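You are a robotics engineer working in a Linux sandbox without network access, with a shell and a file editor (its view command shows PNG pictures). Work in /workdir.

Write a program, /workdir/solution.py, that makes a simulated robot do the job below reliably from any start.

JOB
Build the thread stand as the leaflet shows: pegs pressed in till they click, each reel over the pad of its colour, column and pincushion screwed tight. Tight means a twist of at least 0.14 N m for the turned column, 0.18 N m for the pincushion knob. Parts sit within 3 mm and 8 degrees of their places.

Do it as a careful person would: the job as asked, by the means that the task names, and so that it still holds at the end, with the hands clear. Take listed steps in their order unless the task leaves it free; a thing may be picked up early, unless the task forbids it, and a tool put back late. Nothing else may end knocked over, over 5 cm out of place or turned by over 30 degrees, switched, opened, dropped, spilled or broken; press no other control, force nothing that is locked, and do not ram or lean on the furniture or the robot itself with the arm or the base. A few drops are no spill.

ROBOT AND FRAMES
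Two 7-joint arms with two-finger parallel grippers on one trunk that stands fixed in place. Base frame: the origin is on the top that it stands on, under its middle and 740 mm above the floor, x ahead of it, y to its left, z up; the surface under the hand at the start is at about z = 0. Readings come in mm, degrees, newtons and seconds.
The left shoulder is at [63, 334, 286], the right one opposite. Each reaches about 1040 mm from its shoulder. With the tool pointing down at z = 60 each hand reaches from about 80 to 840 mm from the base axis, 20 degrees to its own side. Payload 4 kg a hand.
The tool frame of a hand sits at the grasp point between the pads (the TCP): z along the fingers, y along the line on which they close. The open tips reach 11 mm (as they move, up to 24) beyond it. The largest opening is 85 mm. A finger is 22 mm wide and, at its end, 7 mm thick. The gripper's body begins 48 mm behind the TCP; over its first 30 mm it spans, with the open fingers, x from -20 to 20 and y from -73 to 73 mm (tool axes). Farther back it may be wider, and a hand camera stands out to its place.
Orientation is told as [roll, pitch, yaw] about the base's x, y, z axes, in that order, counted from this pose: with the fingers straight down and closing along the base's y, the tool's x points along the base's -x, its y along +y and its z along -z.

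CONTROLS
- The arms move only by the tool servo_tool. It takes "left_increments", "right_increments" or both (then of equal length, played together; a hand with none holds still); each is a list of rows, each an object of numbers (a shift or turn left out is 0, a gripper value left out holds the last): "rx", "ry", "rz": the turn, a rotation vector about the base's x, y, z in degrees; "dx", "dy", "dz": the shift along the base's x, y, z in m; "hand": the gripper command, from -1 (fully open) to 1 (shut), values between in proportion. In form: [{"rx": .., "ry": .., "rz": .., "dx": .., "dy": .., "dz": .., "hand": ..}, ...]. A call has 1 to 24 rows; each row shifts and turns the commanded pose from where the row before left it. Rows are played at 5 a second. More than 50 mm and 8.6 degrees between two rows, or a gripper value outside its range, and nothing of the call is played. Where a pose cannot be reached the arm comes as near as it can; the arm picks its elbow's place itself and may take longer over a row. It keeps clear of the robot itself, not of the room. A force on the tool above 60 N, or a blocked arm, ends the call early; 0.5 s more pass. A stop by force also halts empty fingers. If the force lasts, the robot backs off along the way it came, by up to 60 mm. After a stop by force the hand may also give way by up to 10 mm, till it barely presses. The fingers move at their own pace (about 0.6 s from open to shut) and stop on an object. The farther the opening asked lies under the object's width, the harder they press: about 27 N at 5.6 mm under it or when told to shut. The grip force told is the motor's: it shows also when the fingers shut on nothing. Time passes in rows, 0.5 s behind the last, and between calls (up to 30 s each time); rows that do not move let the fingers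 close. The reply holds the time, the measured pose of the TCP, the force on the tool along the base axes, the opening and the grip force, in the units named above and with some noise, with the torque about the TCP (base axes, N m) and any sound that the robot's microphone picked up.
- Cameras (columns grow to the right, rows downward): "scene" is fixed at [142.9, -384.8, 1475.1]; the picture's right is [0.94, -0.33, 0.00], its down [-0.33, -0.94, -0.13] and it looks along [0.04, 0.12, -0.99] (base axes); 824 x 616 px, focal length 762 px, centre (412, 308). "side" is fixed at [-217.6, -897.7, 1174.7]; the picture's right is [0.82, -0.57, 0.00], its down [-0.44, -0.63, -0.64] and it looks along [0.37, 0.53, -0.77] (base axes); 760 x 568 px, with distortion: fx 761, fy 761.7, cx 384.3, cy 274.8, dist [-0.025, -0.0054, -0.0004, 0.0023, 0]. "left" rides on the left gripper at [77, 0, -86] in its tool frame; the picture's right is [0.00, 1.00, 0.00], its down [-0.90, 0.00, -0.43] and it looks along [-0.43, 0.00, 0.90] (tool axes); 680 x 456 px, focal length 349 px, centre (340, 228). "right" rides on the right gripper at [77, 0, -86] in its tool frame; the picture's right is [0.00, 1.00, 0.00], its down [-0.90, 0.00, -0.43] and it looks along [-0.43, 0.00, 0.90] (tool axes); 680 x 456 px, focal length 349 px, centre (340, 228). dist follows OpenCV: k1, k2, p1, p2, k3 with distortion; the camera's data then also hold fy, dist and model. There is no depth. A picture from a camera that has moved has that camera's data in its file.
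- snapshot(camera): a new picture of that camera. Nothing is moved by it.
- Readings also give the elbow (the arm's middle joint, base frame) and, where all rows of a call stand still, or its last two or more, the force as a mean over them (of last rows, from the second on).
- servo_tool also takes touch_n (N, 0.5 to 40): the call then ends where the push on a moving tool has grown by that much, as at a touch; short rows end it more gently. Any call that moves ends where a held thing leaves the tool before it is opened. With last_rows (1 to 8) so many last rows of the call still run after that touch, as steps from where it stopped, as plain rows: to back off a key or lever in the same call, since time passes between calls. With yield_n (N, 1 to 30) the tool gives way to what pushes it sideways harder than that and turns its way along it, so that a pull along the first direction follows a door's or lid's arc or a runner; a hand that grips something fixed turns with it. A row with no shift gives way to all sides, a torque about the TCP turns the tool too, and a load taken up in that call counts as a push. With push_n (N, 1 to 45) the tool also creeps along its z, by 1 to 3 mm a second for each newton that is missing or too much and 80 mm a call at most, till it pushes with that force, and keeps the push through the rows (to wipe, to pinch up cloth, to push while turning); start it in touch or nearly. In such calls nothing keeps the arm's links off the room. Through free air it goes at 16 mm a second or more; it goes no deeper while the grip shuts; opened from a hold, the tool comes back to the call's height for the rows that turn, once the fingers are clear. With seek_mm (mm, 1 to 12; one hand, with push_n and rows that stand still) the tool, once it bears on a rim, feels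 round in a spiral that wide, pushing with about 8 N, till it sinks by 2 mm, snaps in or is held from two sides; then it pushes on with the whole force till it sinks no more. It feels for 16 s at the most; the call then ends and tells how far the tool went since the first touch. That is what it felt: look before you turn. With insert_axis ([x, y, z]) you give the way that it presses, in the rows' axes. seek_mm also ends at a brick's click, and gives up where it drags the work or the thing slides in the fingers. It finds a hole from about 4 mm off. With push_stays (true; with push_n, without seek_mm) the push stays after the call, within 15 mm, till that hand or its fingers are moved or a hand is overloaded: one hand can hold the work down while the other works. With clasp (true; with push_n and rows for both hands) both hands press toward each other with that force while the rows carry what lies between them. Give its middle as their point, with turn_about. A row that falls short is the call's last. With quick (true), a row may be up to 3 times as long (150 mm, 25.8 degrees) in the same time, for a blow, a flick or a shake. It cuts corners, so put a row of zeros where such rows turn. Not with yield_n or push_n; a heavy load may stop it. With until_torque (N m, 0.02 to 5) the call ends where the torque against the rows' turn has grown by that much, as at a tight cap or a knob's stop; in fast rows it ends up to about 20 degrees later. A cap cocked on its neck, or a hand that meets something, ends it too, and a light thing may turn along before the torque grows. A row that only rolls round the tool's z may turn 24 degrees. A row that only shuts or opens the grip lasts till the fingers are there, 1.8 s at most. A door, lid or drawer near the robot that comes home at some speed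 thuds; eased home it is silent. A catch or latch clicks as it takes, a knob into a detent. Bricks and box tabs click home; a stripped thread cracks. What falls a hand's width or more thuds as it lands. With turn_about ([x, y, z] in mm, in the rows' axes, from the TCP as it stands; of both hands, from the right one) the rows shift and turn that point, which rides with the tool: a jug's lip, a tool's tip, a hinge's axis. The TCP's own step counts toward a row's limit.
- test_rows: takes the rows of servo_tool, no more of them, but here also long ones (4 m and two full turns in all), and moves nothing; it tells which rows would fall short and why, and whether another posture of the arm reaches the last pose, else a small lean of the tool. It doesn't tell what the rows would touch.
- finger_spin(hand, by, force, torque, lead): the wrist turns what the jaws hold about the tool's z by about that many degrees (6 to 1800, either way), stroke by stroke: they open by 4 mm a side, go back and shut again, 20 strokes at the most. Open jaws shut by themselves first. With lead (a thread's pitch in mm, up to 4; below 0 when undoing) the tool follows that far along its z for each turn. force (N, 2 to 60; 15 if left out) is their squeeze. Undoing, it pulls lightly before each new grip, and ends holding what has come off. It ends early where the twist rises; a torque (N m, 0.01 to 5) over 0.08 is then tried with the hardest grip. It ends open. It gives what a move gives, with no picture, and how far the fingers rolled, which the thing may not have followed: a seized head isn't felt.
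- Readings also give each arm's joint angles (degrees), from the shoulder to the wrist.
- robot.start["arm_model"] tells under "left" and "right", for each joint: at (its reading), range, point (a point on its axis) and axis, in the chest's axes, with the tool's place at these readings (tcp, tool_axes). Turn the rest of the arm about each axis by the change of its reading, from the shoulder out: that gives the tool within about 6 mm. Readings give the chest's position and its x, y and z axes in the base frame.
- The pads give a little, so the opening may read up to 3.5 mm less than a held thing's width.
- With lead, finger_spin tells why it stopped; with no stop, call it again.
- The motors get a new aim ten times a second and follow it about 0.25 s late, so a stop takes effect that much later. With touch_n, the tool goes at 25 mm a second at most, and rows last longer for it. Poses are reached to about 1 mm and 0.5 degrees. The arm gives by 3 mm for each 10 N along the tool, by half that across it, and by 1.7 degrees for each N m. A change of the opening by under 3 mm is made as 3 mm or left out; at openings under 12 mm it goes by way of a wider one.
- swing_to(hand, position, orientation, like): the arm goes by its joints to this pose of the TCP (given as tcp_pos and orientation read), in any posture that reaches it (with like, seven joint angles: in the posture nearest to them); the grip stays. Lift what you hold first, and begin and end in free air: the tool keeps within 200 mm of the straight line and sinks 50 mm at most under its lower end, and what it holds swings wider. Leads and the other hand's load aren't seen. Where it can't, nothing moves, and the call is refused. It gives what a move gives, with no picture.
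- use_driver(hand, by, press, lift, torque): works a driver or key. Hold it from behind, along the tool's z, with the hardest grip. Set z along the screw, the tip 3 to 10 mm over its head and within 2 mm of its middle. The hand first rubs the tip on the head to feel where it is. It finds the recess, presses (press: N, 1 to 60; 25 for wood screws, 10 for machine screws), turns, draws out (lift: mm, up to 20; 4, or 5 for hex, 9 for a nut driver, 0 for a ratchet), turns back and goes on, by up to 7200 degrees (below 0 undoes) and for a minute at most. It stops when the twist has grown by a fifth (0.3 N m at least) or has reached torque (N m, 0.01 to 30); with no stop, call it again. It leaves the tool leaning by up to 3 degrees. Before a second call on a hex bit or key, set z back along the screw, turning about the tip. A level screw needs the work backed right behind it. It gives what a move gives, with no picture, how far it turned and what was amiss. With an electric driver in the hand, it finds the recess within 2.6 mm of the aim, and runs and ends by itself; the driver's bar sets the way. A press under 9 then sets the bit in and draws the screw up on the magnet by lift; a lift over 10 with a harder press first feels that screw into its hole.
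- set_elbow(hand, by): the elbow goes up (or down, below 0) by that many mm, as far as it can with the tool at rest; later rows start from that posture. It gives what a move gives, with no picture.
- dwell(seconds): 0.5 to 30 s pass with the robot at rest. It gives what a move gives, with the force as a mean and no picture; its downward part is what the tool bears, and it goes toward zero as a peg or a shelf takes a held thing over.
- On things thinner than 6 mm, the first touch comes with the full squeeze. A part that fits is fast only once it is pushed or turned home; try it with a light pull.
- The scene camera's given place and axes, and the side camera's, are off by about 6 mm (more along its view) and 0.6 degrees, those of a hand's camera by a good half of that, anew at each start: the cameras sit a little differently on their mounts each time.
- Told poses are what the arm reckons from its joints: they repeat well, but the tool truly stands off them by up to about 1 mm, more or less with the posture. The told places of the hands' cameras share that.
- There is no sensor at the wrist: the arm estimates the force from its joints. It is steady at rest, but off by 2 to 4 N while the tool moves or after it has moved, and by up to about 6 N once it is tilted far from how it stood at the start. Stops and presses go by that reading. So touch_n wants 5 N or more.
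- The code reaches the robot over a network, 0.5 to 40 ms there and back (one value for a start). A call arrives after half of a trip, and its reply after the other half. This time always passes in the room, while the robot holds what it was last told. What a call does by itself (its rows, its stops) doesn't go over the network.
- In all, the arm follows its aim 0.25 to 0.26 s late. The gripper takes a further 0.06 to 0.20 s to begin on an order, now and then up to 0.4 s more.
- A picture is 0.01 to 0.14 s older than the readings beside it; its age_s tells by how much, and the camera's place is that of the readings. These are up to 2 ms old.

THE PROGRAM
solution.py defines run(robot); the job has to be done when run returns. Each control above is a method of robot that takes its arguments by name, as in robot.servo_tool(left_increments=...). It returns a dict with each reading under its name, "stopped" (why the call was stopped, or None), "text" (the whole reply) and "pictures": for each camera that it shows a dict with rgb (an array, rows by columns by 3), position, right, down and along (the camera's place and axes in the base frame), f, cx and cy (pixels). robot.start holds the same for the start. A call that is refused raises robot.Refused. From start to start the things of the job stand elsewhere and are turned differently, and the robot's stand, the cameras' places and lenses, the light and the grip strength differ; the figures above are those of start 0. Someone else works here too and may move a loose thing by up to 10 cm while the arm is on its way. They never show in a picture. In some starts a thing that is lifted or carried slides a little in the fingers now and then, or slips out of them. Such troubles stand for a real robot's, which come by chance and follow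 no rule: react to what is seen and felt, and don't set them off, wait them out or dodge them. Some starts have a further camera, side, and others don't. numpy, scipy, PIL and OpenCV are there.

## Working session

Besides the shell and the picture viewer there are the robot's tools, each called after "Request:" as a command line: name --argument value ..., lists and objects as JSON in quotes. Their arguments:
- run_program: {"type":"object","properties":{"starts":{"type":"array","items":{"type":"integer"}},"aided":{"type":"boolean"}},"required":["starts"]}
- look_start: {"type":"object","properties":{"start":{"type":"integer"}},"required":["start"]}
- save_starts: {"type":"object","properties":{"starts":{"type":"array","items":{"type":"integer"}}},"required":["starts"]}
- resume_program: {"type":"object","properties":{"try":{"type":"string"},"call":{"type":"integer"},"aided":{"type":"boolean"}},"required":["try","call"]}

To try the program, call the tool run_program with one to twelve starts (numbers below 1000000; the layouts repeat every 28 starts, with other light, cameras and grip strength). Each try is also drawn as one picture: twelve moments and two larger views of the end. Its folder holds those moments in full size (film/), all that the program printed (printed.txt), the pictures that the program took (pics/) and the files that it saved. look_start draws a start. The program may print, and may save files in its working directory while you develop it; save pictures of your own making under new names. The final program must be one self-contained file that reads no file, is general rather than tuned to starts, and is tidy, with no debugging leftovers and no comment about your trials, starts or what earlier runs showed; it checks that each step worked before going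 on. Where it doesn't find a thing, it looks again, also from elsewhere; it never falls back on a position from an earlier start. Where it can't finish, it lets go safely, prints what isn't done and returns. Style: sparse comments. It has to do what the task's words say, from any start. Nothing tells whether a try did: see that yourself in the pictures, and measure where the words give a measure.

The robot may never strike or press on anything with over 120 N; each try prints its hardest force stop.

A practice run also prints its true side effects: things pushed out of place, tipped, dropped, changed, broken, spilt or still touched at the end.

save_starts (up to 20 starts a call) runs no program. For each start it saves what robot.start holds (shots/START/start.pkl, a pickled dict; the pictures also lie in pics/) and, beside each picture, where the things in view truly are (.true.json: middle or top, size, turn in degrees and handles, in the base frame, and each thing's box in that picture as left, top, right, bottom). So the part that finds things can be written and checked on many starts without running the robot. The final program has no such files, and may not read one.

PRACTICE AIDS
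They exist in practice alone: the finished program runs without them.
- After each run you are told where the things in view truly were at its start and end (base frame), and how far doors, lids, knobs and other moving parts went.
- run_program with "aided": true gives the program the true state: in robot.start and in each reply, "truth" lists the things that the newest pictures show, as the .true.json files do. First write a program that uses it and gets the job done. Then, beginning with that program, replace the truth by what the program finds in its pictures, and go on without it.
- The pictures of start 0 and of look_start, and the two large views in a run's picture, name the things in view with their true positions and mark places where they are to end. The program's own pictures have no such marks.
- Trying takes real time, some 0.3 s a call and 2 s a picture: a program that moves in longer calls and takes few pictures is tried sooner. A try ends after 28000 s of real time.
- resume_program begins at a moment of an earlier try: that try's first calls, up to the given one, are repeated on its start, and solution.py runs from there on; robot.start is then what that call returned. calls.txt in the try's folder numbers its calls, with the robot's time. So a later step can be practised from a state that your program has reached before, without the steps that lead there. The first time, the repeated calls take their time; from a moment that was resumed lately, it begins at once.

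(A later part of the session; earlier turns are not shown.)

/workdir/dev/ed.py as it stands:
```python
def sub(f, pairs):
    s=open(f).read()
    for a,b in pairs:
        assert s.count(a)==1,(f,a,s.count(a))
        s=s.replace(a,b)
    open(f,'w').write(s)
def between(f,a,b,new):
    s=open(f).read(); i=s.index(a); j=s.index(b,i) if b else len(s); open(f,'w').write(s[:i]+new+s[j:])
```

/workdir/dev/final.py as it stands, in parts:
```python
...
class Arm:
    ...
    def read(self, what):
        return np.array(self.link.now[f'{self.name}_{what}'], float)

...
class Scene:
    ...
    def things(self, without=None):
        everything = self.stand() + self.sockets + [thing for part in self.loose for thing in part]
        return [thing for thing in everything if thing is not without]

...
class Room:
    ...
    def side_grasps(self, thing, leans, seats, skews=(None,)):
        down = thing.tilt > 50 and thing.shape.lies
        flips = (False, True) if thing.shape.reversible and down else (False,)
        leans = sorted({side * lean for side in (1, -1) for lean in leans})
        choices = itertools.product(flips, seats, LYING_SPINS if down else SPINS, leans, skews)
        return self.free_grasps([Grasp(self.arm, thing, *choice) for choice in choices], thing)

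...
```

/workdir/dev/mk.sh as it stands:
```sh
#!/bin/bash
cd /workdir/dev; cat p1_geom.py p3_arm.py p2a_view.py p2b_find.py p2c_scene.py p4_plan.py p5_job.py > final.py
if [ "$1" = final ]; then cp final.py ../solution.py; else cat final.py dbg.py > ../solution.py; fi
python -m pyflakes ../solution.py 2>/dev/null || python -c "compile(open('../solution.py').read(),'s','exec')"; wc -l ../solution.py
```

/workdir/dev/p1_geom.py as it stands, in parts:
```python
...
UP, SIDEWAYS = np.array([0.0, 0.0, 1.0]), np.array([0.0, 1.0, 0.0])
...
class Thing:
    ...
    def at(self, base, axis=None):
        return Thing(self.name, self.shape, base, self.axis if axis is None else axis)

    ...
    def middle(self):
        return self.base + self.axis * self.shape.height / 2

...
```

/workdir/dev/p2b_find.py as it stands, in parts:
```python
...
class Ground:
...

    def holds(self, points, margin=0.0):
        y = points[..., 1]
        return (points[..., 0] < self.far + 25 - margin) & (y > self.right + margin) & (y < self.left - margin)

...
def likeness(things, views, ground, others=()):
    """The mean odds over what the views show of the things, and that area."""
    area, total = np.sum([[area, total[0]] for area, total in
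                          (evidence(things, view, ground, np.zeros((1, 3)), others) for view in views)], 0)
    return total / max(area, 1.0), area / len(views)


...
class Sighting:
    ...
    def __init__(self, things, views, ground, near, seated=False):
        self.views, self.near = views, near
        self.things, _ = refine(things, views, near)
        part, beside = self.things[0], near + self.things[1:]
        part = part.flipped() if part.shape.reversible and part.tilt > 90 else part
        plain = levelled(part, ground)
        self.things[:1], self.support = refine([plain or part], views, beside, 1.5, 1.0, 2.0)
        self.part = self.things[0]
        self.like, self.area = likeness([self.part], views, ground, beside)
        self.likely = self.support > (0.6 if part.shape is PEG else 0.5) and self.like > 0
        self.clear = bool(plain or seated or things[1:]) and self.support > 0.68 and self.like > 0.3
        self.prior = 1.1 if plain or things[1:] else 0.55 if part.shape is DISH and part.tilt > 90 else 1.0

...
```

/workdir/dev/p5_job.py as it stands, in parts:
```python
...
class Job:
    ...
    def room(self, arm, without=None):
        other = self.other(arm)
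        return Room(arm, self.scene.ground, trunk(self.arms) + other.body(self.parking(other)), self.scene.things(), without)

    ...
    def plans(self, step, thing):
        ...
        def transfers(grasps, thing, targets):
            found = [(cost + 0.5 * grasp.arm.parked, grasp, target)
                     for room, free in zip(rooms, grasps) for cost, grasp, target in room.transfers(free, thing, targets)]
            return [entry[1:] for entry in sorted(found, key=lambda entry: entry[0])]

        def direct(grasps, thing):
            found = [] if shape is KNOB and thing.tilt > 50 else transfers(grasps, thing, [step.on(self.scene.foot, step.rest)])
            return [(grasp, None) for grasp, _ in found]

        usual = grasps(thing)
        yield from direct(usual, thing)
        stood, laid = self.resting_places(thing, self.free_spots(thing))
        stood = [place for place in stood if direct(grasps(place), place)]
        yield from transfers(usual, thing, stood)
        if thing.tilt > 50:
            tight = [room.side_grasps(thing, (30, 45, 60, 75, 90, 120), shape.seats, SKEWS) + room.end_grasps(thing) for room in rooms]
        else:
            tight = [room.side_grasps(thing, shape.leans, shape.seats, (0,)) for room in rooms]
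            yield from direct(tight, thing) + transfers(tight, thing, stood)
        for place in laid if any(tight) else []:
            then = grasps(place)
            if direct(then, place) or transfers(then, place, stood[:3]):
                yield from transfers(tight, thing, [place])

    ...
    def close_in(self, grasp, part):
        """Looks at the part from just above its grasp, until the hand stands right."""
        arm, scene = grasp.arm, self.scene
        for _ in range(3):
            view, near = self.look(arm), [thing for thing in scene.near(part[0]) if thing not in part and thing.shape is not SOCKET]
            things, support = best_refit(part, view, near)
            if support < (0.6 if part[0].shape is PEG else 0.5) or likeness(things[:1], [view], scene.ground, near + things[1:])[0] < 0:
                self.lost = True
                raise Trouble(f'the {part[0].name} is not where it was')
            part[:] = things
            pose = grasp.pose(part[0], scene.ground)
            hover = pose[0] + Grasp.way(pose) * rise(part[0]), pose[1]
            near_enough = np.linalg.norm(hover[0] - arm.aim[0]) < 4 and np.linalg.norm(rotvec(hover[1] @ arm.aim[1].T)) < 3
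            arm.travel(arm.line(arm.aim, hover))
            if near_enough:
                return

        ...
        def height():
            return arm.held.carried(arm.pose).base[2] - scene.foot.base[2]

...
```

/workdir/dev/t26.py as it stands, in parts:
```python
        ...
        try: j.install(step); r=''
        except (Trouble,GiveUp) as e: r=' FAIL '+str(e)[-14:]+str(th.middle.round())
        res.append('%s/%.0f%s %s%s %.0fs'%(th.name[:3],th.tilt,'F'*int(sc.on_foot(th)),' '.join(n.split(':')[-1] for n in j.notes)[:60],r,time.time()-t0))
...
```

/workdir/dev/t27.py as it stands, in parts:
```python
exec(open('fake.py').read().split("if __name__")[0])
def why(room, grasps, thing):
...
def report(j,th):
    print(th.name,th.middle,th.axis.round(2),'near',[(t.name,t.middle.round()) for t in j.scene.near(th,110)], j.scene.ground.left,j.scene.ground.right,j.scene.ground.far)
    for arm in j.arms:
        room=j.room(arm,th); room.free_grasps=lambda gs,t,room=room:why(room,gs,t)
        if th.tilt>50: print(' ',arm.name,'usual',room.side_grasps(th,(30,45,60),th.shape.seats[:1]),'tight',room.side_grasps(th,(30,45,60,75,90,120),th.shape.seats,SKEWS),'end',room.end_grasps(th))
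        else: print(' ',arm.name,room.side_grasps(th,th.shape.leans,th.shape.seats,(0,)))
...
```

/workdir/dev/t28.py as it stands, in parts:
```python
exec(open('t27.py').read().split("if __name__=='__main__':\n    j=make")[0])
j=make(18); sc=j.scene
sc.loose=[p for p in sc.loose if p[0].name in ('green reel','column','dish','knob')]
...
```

```bash
cd /workdir/dev_bak1; export OMP_NUM_THREADS=1 OPENBLAS_NUM_THREADS=1; python fake.py 18 14 16 17; diff p4_plan.py ../dev/p4_plan.py | head -150
```

```text
18 peg:l0 peg:l0 peg:l0 peg:l0 peg:l-20 red:l0 yel:r0 gre*:r60 STAND gre:r-10 blu:r-20 whi:l-45 col:l0 dis:l0 kno:l0 11s
14 peg:l10 peg:l20 peg:r-20 peg:r-10 peg:r-20 red:l0 yel*:l75 RELAY yel*:r-45 gre:r0 blu:l0 whi:l-20 col:l10 regrip dis:r-8 kno:r0 10s
16 peg:r0 peg:r0 peg:r0 peg:r-10 peg:r-20 red*:l75 RELAY red*:l-45 yel:l-20 gre:l-20 blu:l-30 whi:l-30 col:r0 dis:r-15 kno:r0 9s
17 peg:l0 peg:l0 peg:l0 peg:l10 peg:r-20 red:r0 yel*:l75 RELAY yel*:l-60 gre:l-10 blu:r0 whi:r0 col:l0 dis:r-8 kno:r0 11s
11c11
<     """What one arm has to keep clear of: the ground, the things and the rest of the robot."""
---
>     """What one arm has to keep clear of: the ground, the things but one and the rest of the robot."""
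13c13
<     def __init__(self, arm, ground, robot, things):
---
>     def __init__(self, arm, ground, robot, things, without=None):
15c15,19
<         self.things = np.concatenate([thing.cloud() for thing in things])
---
>         # Lowered a little, so that fingertips may come close over what a part lies on.
>         self.things = np.concatenate([thing.cloud() for thing in things if thing is not without]) - UP * 1.7
>         self.walls = np.array([ground.far, -ground.right - 10, ground.left - 10])
>         taken = np.concatenate([thing.cloud() for thing in things])
>         self.limits = np.maximum(self.walls, (taken[:, [0, 1, 1]] * [1, -1, 1]).max(0) + 5)
25c29
<                 self.inside(corners.reshape(-1, 3))]
---
>                 self.inside(corners, self.limits)]
38,42c42,46
<     def inside(self, points, radius=0.0):
<         """The least distance to the side walls and the leaflet's slope."""
<         g = self.ground
<         far = g.far + LEAFLET_SLOPE * np.minimum(points[..., 2], 300) - points[..., 0]
<         return min(far.min(), points[..., 1].min() - g.right - 10, g.left - 10 - points[..., 1].max()) - radius
---
>     @staticmethod
>     def inside(points, limits):
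>         """The least distance to the leaflet's slope and the right and left walls."""
>         x, y, z = points.reshape(-1, 3).T
>         return (limits - np.array([x - LEAFLET_SLOPE * np.minimum(z, 300), -y, y]).max(1)).min()
49c53
<                 and self.inside(np.stack([elbow, wrist]), 45) > 0)
---
>                 and self.inside(np.stack([elbow, wrist]), self.walls) > 45)
101c105
<         for spin in SPINS if target.tilt < 50 else LYING_SPINS:
---
>         for spin in SPINS if target.tilt < 50 or abs(held.axis[1]) > 0.7 else LYING_SPINS:
110,112c114,115
<     def grasps(self, thing, leans, seats, skews=(None,), most=24):
<         """Free grasps with their costs and poses, roughly the easiest first."""
<         found, arm, down = [], self.arm, thing.tilt > 50
---
>     def side_grasps(self, thing, leans, seats, skews=(None,)):
>         down = thing.tilt > 50 and thing.shape.lies
115,118c118,130
<         for choice in itertools.product(flips, seats, LYING_SPINS if down else SPINS, leans, skews):
<             grasp = Grasp(arm, thing, *choice)
<             pose, bite = grasp.reach(thing, self.ground)
<             if pose[1][2, 2] < -0.4 and bite > min(thing.shape.width / 3, 4):
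---
>         choices = itertools.product(flips, seats, LYING_SPINS if down else SPINS, leans, skews)
>         return self.free_grasps([Grasp(self.arm, thing, *choice) for choice in choices], thing)
> 
>     def end_grasps(self, thing):
>         choices = itertools.product((False, True), (0, -7, 7), np.arange(-60, 61, 15), (0, -12, 12) if thing.shape is not PEG else (0,))
>         return self.free_grasps([EndGrasp(self.arm, thing, *choice) for choice in choices if thing.shape.reversible], thing)
> 
>     def free_grasps(self, grasps, thing, most=24):
>         """The grasps that have room, with their costs and poses, roughly the easiest first."""
>         found, arm = [], self.arm
>         for grasp in grasps:
>             pose, holds = grasp.reach(thing, self.ground)
>             if holds and pose[1][2, 2] < -0.4:
120d131
<                 cost += 3 * abs(pose[1][2, 1]) + abs(abs(grasp.lean) - 45) / 50 if down else abs(grasp.lean) / 25
122c133
<                     found.append((cost + abs(grasp.skew) / 20, grasp, pose))
---
>                     found.append((cost + grasp.cost + 3 * abs(pose[1][2, 1]) * (thing.tilt > 50), grasp, pose))
126c137
<                 room = self.shaft(pose, Grasp.way(pose), rise(thing), grasp.gape, thing.shape.width)
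---
>                 room = self.shaft(pose, Grasp.way(pose), rise(thing), grasp.gape, grasp.shape.width)
136c147
<             key = grasp.lean, grasp.seat
---
>             key = type(grasp), grasp.lean, grasp.seat
155c166,167
<         self.arm, self.flip, self.seat, self.spin, self.lean, self.skew = arm, flip, seat, spin, lean, skew or 0
---
>         self.arm, self.shape = arm, thing.shape
>         self.flip, self.seat, self.spin, self.lean, self.skew = flip, seat, spin, lean, skew or 0
157a170
>         self.cost = abs(self.skew) / 20 + (abs(abs(lean) - 45) / 50 if thing.tilt > 50 else abs(lean) / 25)
161a175,179
>     def fingertips(self, p, R):
>         """The corners of both fingertips, from shut to open."""
>         tip, spread = tip_reach(self.shape.width), np.linspace(self.shape.width / 2, self.gape / 2 + 8, 3)
>         return p + np.array([[[[x, side * y, tip] for x in (-11, 11)] for side in (-1, 1)] for y in spread]) @ R.T
> 
163,165c181,182
<         """The hand's pose, kept off the ground and the dish's floor, and how far the pads then overlap the axis."""
<         thing = self.orient(thing)
<         shape, tip = thing.shape, tip_reach(thing.shape.width)
---
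>         """The hand's pose, kept off what the part rests on, and whether the pads then reach far enough to hold."""
>         thing, shape = self.orient(thing), self.shape
167,170c184,190
<         p = thing.base + thing.axis * self.seat - R[:, 2] * (tip - 12)
<         spread = np.linspace(shape.width / 2, self.gape / 2 + 8, 3)
<         tips = p + np.array([[x, side * y, tip] for x in (-11, 11) for side in (-1, 1) for y in spread]) @ R.T
<         back = max((ground.height(tips) + 1.0 - tips[:, 2]).max() / max(-R[2, 2], 0.3), 0)
---
>         seat = thing.base + thing.axis * self.seat
>         p = seat - R[:, 2] * (tip_reach(shape.width) - 12)
>         tips = self.fingertips(p, R)
>         if thing.tilt > 50 and shape.lies:
>             lift = max((np.maximum(ground.height(tips), seat[2] - shape.width / 2) + 1.0 - tips[..., 2]).max(), 0)
>             return (p + UP * lift, R), seat[2] - tips[0, :, :, 2].min(1).max() - lift > min(shape.width / 4, 3)
>         back = max((ground.height(tips) + 1.0 - tips[..., 2]).max() / max(-R[2, 2], 0.3), 0)
173,175c193
<         lean = np.radians(abs(self.lean))
<         bite = (12 - back) * np.sin(lean) + 11 * abs(np.cos(lean)) if thing.tilt > 50 else 12 - back
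<         return (p - R[:, 2] * back, R), bite
---
>         return (p - R[:, 2] * back, R), back < 8
194a213,237
> 
> 
> class EndGrasp(Grasp):
>     """Takes a lying part by its ends; the seat lies to one side of its axis, and the tool leans round that axis."""
> 
>     def __init__(self, arm, thing, flip, seat, lean, skew):
>         super().__init__(arm, thing, flip, seat, 0.0, lean, skew)
>         self.shape = thing.shape.endwise()
>         self.gape, self.cost = self.shape.width + 10 + 0.5 * abs(skew), (abs(seat) + abs(skew)) / 20
> 
>     def reach(self, thing, ground):
>         y, tip = about(UP, self.skew) @ self.orient(thing).axis, tip_reach(self.shape.width)
>         down = unit(y * y[2] - UP)
>         z = about(y, self.lean) @ down
>         R = np.column_stack([np.cross(y, z), y, z])
>         p = thing.middle - z * (tip - 12) + np.cross(y, down) * self.seat
>         tips = self.fingertips(p, R)
>         floor = np.maximum(ground.height(tips, 1.0), thing.middle[2] - thing.shape.radius - 34 * abs(y[2]))
>         p = p + UP * max((floor + 1.0 - tips[..., 2]).max(), 0)
>         x, _, z = (thing.middle - p) @ R
>         return (p, R), min(tip - z, 11 - abs(x)) > 1.8
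> 
>     def hold(self, thing, pose):
>         middle = (thing.middle - pose[0]) @ pose[1] * [1, 0, 1]
>         return Thing(thing.name, self.shape, middle - SIDEWAYS * self.shape.height / 2, SIDEWAYS)
```

Request:
look_start --start 18

```text
time_s: 0.0
left_tcp_pos: [542.5, 33.6, 326.5]
left_orientation: [-0.1, -0.1, 0.1]
left_ft_force: [0.0, 0.0, 0.0]
left_torque: [0.0, 0.0, 0.0]
left_width: 85.1
left_grasp_force: 0.1
left_joint angles: [24.0, 38.0, -17.7, 50.4, 10.8, 92.8, 142.4]
left_elbow: [296.9, 230.1, 619.0]
right_tcp_pos: [394.7, -373.5, 335.1]
right_orientation: [0.0, 0.0, 0.0]
right_ft_force: [0.0, 0.0, 0.0]
right_torque: [0.0, 0.0, 0.0]
right_width: 85.1
right_grasp_force: 0.1
right_joint angles: [108.0, -37.6, 72.9, 98.8, 35.7, 93.2, 143.1]
right_elbow: [147.2, -566.0, 623.0]
chest position: [-0.1, 0.0, 285.7]
chest axes: [[1.0, 0.0004, 0.0], [-0.0004, 1.0, 0.0], [0.0, 0.0, 1.0]]
pictures: runs/016_start18/pics/000_scene.png, runs/016_start18/pics/000_right.png, runs/016_start18/pics/000_left.png, runs/016_start18/pics/000_side.png
```

View /workdir/runs/016_start18/pics/000_scene.png

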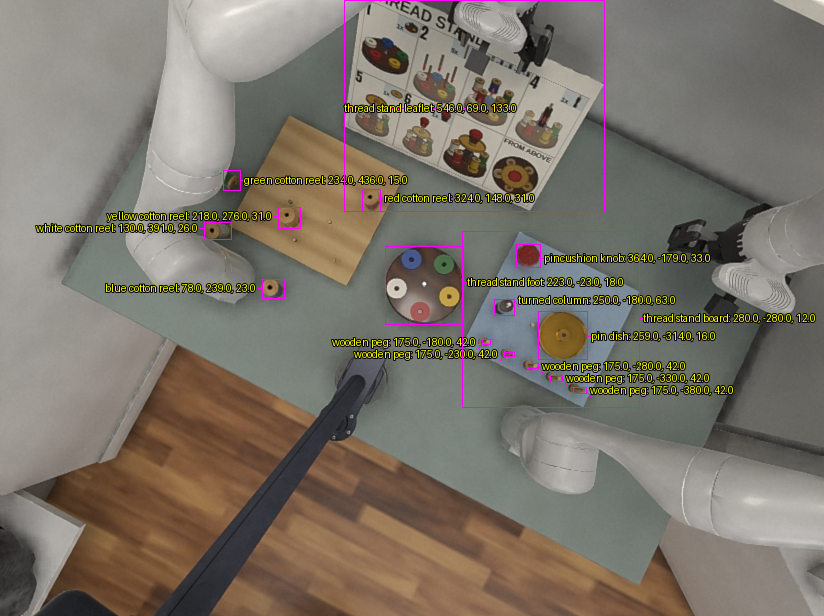

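```bash
cd /workdir/dev; export OMP_NUM_THREADS=1 OPENBLAS_NUM_THREADS=1; python - <<'E'
from ed import *
sub('p5_job.py',[("""            tight = [room.side_grasps(thing, shape.leans, shape.seats, (0,)) for room in rooms]
            yield from direct(tight, thing) + transfers(tight, thing, stood)
""","""            tight = [room.side_grasps(thing, shape.leans, shape.seats, (0,)) for room in rooms]
        yield from transfers(tight, thing, stood) + direct(tight, thing)
"""),("transfers(then, place, stood[:3])","transfers(then, place, stood)")])
s=open('t26.py').read()
s=s.replace("exec(open('fake.py').read().split(\"if __name__\")[0])","exec(open('t27.py').read().split(\"if __name__=='__main__':\\n    j=make\")[0])")
s=s.replace("except (Trouble,GiveUp) as e: r=' FAIL '+str(e)[-14:]+str(th.middle.round())","except (Trouble,GiveUp) as e: r=' FAIL '+str(e)[-14:]+str(th.middle.round()); report(j,th)")
open('t26.py','w').write(s)
E
python fake.py 18 14 17; (python t26.py pegs,rest > f1.out 2>&1 &); timeout 500 python t26.py reels > f2.out 2>&1; cat f1.out f2.out | cut -c1-330
```

```text
18 peg:l0 peg:l0 peg:l0 peg:l0 peg:l-20 red:l0 yel:r0 gre*:r-45 STAND gre:r-10 blu:r-20 whi:l-45 col:l0 dis:l0 kno:l0 11s
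14 peg:l10 peg:l20 peg:r-20 peg:r-10 peg:r-20 red:l0 yel*:l60 STAND yel:r-10 gre:r0 blu:l0 whi:l-20 col:l10 regrip dis:r-8 kno:r0 12s
17 peg:l0 peg:l0 peg:l0 peg:l10 peg:r-20 red:r0 yel*:r60 STAND yel:r0 gre:l-10 blu:r0 whi:r0 col:l0 dis:r-8 kno:r0 12s
88 peg/90 r-60 0s | peg/75 r60 2s | peg/90 l-60 0s
89 peg/90 r60 RELAY r-60 2s | peg/77F l-60 0s | peg/90 r75 RELAY r-60 2s
90 peg/89 r60 0s | peg/75 r30 0s | peg/5 NOROUTE-go-pick_up NOROUTE-go-pick_up l20 1s
peg [ 283.2 -268.8    9.6] [ 0.8 -0.6  0. ] near [('blue pad', array([ 265., -165.,   27.])), ('peg', array([ 265., -165.,   56.])), ('socket', array([ 176., -280.,   15.])), ('knob', array([ 341., -310.,   32.])), ('column', array([ 252., -277.,   62.]))] 530.0 -755.0 435.0
  left usual {'nohold': 72} tight {'nohold': 3600} end {'nohold': 54}
  right usual {'nohold': 72} tight {'nohold': 3600} end {'nohold': 54}
91 peg/81 r45 2s | peg/90  FAIL s out of reach[ 283. -269.   10.] 2s
92 peg/90 l-60 0s | peg/90 r60 0s | peg/80 r45 0s
peg [ 444.7 -160.8    2.5] [0.2 1.  0. ] near [] 580.0 -710.0 462.5
  left usual {'nohold': 72} tight {'nohold': 3600} end {'nohold': 54}
  right usual {'nohold': 72} tight {'nohold': 3600} end {'nohold': 54}
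93 peg/0F l0 1s | peg/83 l60 2s | peg/90  FAIL s out of reach[ 445. -161.    3.] 2s
94 peg/74 l-90 RELAY l-60 2s | peg/89 NOROUTE-go-pick_up l60 RELAY l-60 4s
95 peg/0F l0 1s | peg/90F l45 2s | peg/90 r60 2s
96 peg/74 r60 2s | peg/90 r60 2s
97 peg/7 r-10 0s | peg/81 r45 0s | peg/90 l60 2s
peg [ 204.  -341.9    5.2] [ 1. -0. -0.] near [('red pad', array([ 276., -273.,   27.])), ('socket', array([ 175., -378.,   16.])), ('socket', array([ 174., -428.,   16.])), ('column', array([ 248., -381.,   62.]))] 420.0 -840.0 440.0
  left usual {'nohold': 72} tight {'nohold': 3600} end {'nohold': 52, 'joint': 1, 'ground/wall': 1}
  right usual {'nohold': 72} tight {'nohold': 3600} end {'nohold': 52, 'joint': 2}
98 peg/90F l-45 2s | peg/91  FAIL s out of reach[ 204. -342.    5.] 2s
99 peg/0F l0 1s | peg/79 r45 1s
88 kno/77 r-90 RELAY r-45 STAND r-10 regrip 4s | col/90 l90 RELAY l-60 regrip 4s | dis/6 r-8 0s
89 col/90 l-60 regrip 0s
knob [ 282.4 -111.6   47.5] [ 0. -0.  1.] near [('foot', array([ 282., -112.,   18.])), ('red pad', array([333., -90.,  27.])), ('yellow pad', array([277., -57.,  27.])), ('green pad', array([ 229., -100.,   27.])), ('blue pad', array([ 255., -160.,   27.])), ('white pad', array([ 319., -153.,   27.])), ('peg', array([333., -90.
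  left {'things': 110, 'joint': 10}
  right {'things': 93, 'joint': 27}
90 dis/24F l8 0s | kno/1F  FAIL s out of reach[ 282. -112.   47.] 3s | col/86F l-75 RELAY l60 regrip 5s
knob [281.6 -68.2  53.3] [-0.6 -0.2 -0.8] near [('foot', array([ 274., -111.,   18.])), ('red pad', array([314., -73.,  27.])), ('yellow pad', array([250., -62.,  27.])), ('green pad', array([ 220., -119.,   27.])), ('blue pad', array([ 265., -165.,   27.])), ('white pad', array([ 323., -137.,   27.])), ('peg', array([314., -73.
  left usual {'nohold': 22, 'flat': 14} tight {'flat': 120, 'nohold': 170, 'ground/wall': 5, 'things': 38, 'both': 17, 'joint': 10} end {}
  right usual {'nohold': 22, 'flat': 14} tight {'flat': 120, 'nohold': 170, 'joint': 48, 'ground/wall': 3, 'both': 5, 'things': 14} end {}
91 dis/70F r-15 0s | kno/141F  FAIL s out of reach[282. -68.  53.] 2s | col/109F l-90 RELAY l60 regrip 5s
92 kno/78 r60 STAND r0 3s
dish [ 347.6 -306.4   33.1] [ 0.5  0.3 -0.8] near [] 580.0 -710.0 462.5
  left usual {'nohold': 144} tight {'flat': 216, 'nohold': 1132, 'ground/wall': 8, 'joint': 52, 'ok': 30, 'fits': 2} end {}
  right usual {'nohold': 144} tight {'flat': 216, 'nohold': 1132, 'ground/wall': 21, 'ok': 40, 'joint': 26, 'fits': 2, 'shaft': 2, 'things': 1} end {}
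93 dis/147  FAIL s out of reach[ 348. -306.   33.] 4s | col/22 l0 1s
94 col/20 r0 0s
95 dis/5 r-15 0s | kno/74 l60 STAND r0 3s
96 kno/78 r45 STAND r0 3s | col/91 r60 regrip 0s
97 kno/21F l-20 regrip 1s
dish [ 282.5 -212.5   41.5] [0. 0. 1.] near [('foot', array([ 281., -219.,   18.])), ('red pad', array([ 276., -273.,   27.])), ('yellow pad', array([ 331., -240.,   27.])), ('green pad', array([ 317., -177.,   27.])), ('blue pad', array([ 253., -171.,   27.])), ('white pad', array([ 227., -231.,   27.])), ('peg', array([ 276., 
  left {'things': 110, 'joint': 10}
  right {'things': 77, 'joint': 43}
98 dis/2F  FAIL s out of reach[ 282. -213.   41.] 3s
99 col/90 r60 regrip 0s
blue reel [ 93.6 108.2  14.6] [-0.5  0.8  0. ] near [] 615.0 -660.0 407.5
  left usual {'nohold': 56, 'flat': 4, 'joint': 9, 'ground/wall': 2, 'both': 1} tight {'nohold': 1740, 'flat': 60, 'joint': 282, 'both': 13, 'robot': 20, 'things': 13, 'ground/wall': 30, 'ok': 2} end {'ground/wall': 29, 'robot': 22, 'joint': 106, 'fits': 5}
  right usual {'nohold': 56, 'flat': 4, 'joint': 8, 'ground/wall': 1, 'robot': 3} tight {'nohold': 1740, 'flat': 60, 'joint': 139, 'ground/wall': 33, 'robot': 54, 'ok': 107, 'things': 16, 'both': 8, 'shaft': 3} end {'ground/wall': 33, 'joint': 15, 'robot': 59, 'ok': 53, 'fits': 2}
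red reel [166.2  60.7  14.5] [1.  0.2 0. ] near [('foot', array([221., -20.,  18.])), ('red pad', array([167., -30.,  27.])), ('blue pad', array([259.,  19.,  27.])), ('white pad', array([195.,  28.,  27.])), ('peg', array([167., -30.,  56.])), ('peg', array([259.,  19.,  56.])), ('peg', array([195.,  28.,  56.]))] 615.0 -660.0 
  left usual {'nohold': 56, 'flat': 4, 'ground/wall': 4, 'things': 2, 'joint': 5, 'both': 1} tight {'nohold': 1740, 'flat': 60, 'ground/wall': 57, 'things': 118, 'joint': 107, 'both': 76, 'ok': 1, 'robot': 1} end {'joint': 114, 'things': 29, 'ok': 1, 'ground/wall': 18}
  right usual {'nohold': 56, 'flat': 4, 'ground/wall': 5, 'things': 3, 'both': 2, 'joint': 2} tight {'nohold': 1740, 'flat': 60, 'ground/wall': 62, 'things': 143, 'both': 89, 'joint': 62, 'robot': 3, 'ok': 1} end {'ground/wall': 19, 'joint': 80, 'things': 41, 'ok': 13, 'robot': 7, 'both': 2}
yellow reel [111.5 292.7  14.2] [0.5 0.9 0. ] near [] 615.0 -660.0 407.5
  left usual {'nohold': 56, 'flat': 4, 'ground/wall': 3, 'joint': 9} tight {'nohold': 1740, 'flat': 60, 'ground/wall': 38, 'joint': 320, 'robot': 2} end {'joint': 133, 'nohold': 12, 'ground/wall': 17}
  right usual {'nohold': 56, 'flat': 4, 'joint': 10, 'robot': 2} tight {'nohold': 1740, 'flat': 60, 'joint': 196, 'robot': 141, 'ground/wall': 23} end {'joint': 32, 'ground/wall': 39, 'robot': 79, 'nohold': 12}
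88 blu/90 NOROUTE-go-pick_up NOROUTE-go-pick_up FAIL s out of reach[ 94. 108.  15.] 6s | red/90  FAIL s out of reach[166.  61.  15.] 7s | yel/90  FAIL s out of reach[111. 293.  14.] 4s | whi/90 r-45 0s
89 blu/90 l60 STAND l0 5s | whi/90 r-45 0s | yel/90 l60 0s | gre/90 r60 STAND r-10 6s
90 whi/89 r-45 0s | yel/89 r-45 0s | gre/90 l60 0s
91 red/0F l0 1s | blu/90 r60 STAND l-10 5s | yel/90 r-45 0s | gre/90 l60 0s | whi/90 l60 STAND r0 5s
92 blu/90 r-60 0s
93 gre/0F r0 1s | whi/90 Er0 RELAY r60 7s
94 red/90 l60 STAND l-20 3s | yel/90 l60 STAND l-30 1s
yellow reel [95.   0.2 14.5] [-0.6 -0.8  0. ] near [] 530.0 -755.0 425.0
  left usual {'nohold': 56, 'flat': 4, 'ground/wall': 2, 'robot': 2, 'joint': 8} tight {'nohold': 1740, 'flat': 60, 'ground/wall': 42, 'robot': 165, 'joint': 146, 'shaft': 6, 'fits': 1} end {'ground/wall': 30, 'both': 4, 'robot': 77, 'things': 3, 'joint': 48}
  right usual {'nohold': 56, 'flat': 4, 'joint': 9, 'ground/wall': 2, 'robot': 1} tight {'nohold': 1740, 'flat': 60, 'joint': 187, 'ground/wall': 37, 'robot': 127, 'shaft': 9} end {'ground/wall': 36, 'both': 5, 'robot': 88, 'things': 6, 'joint': 27}
95 red/0F l0 1s | blu/0F l0 1s | yel/90  FAIL s out of reach[95.  0. 15.] 6s | gre/90 r-90 RELAY l-30 8s | whi/90 r60 STAND l0 4s
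red reel [ 337.4 -145.9   36.9] [ 0.1 -1.  -0. ] near [('foot', array([ 357., -144.,   18.])), ('red pad', array([ 349., -198.,   27.])), ('yellow pad', array([ 406., -169.,   27.])), ('green pad', array([ 396., -105.,   27.])), ('blue pad', array([332., -95.,  27.])), ('white pad', array([ 303., -152.,   27.])), ('peg', array([
  left usual {'nohold': 56, 'flat': 4, 'joint': 8, 'things': 4} tight {'nohold': 1596, 'flat': 60, 'joint': 230, 'things': 268, 'ground/wall': 6} end {'ground/wall': 39, 'joint': 6, 'things': 108, 'both': 9}
  right usual {'nohold': 56, 'flat': 4, 'ground/wall': 2, 'things': 8, 'joint': 2} tight {'nohold': 1596, 'flat': 60, 'ground/wall': 39, 'joint': 133, 'things': 332} end {'ground/wall': 18, 'things': 45, 'joint': 99}
96 yel/90 l90 RELAY l60 STAND l0 11s | blu/90 l60 STAND l0 6s | gre/90 l60 0s | red/90F  FAIL s out of reach[ 337. -146.   37.] 7s
red reel [ 72.4 -10.4  16.7] [-0.3 -1.   0. ] near [] 485.0 -810.0 475.0
  left usual {'nohold': 56, 'flat': 4, 'ground/wall': 2, 'robot': 1, 'joint': 9} tight {'nohold': 1596, 'flat': 60, 'ground/wall': 48, 'robot': 204, 'joint': 252} end {'ground/wall': 36, 'robot': 96, 'joint': 29, 'shaft': 1}
  right usual {'nohold': 56, 'flat': 4, 'joint': 9, 'ground/wall': 2, 'robot': 1} tight {'nohold': 1596, 'flat': 60, 'joint': 283, 'robot': 179, 'ground/wall': 42} end {'ground/wall': 36, 'robot': 93, 'joint': 33}
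97 blu/90 r-45 0s | gre/90 Er0 RELAY l60 STAND l0 10s | whi/90 l-60 7s | yel/90 r-30 0s | red/90  FAIL s out of reach[ 72. -10.  17.] 6s
98 
99 red/90 Er0 RELAY r60 STAND l0 11s | blu/89 r-45 0s | yel/90 r60 STAND l0 5s
```

```bash
cd /workdir/dev; export OMP_NUM_THREADS=1 OPENBLAS_NUM_THREADS=1; python - <<'E'
from ed import *
sub('p2b_find.py',[("""    def holds(self, points, margin=0.0):""","""    def bearing(self, thing):
        \"\"\"The thing, raised if it seems to have sunk in.\"\"\"
        cloud = thing.cloud()
        return thing.at(thing.base + UP * max((self.height(cloud, -6) - cloud[:, 2]).max() - 0.5, 0))

    def holds(self, points, margin=0.0):"""),
("""        self.part = self.things[0]
        self.like, self.area = likeness([self.part], views, ground, beside)
""","""        self.like, self.area = likeness(self.things[:1], views, ground, beside)
        self.part = self.things[0] = ground.bearing(self.things[0])
""")])
sub('p5_job.py',[("            part[:] = things\n","            part[:] = [scene.ground.bearing(things[0])] + things[1:]\n")])
E
./mk.sh
```

```text
2015 ../solution.py
```

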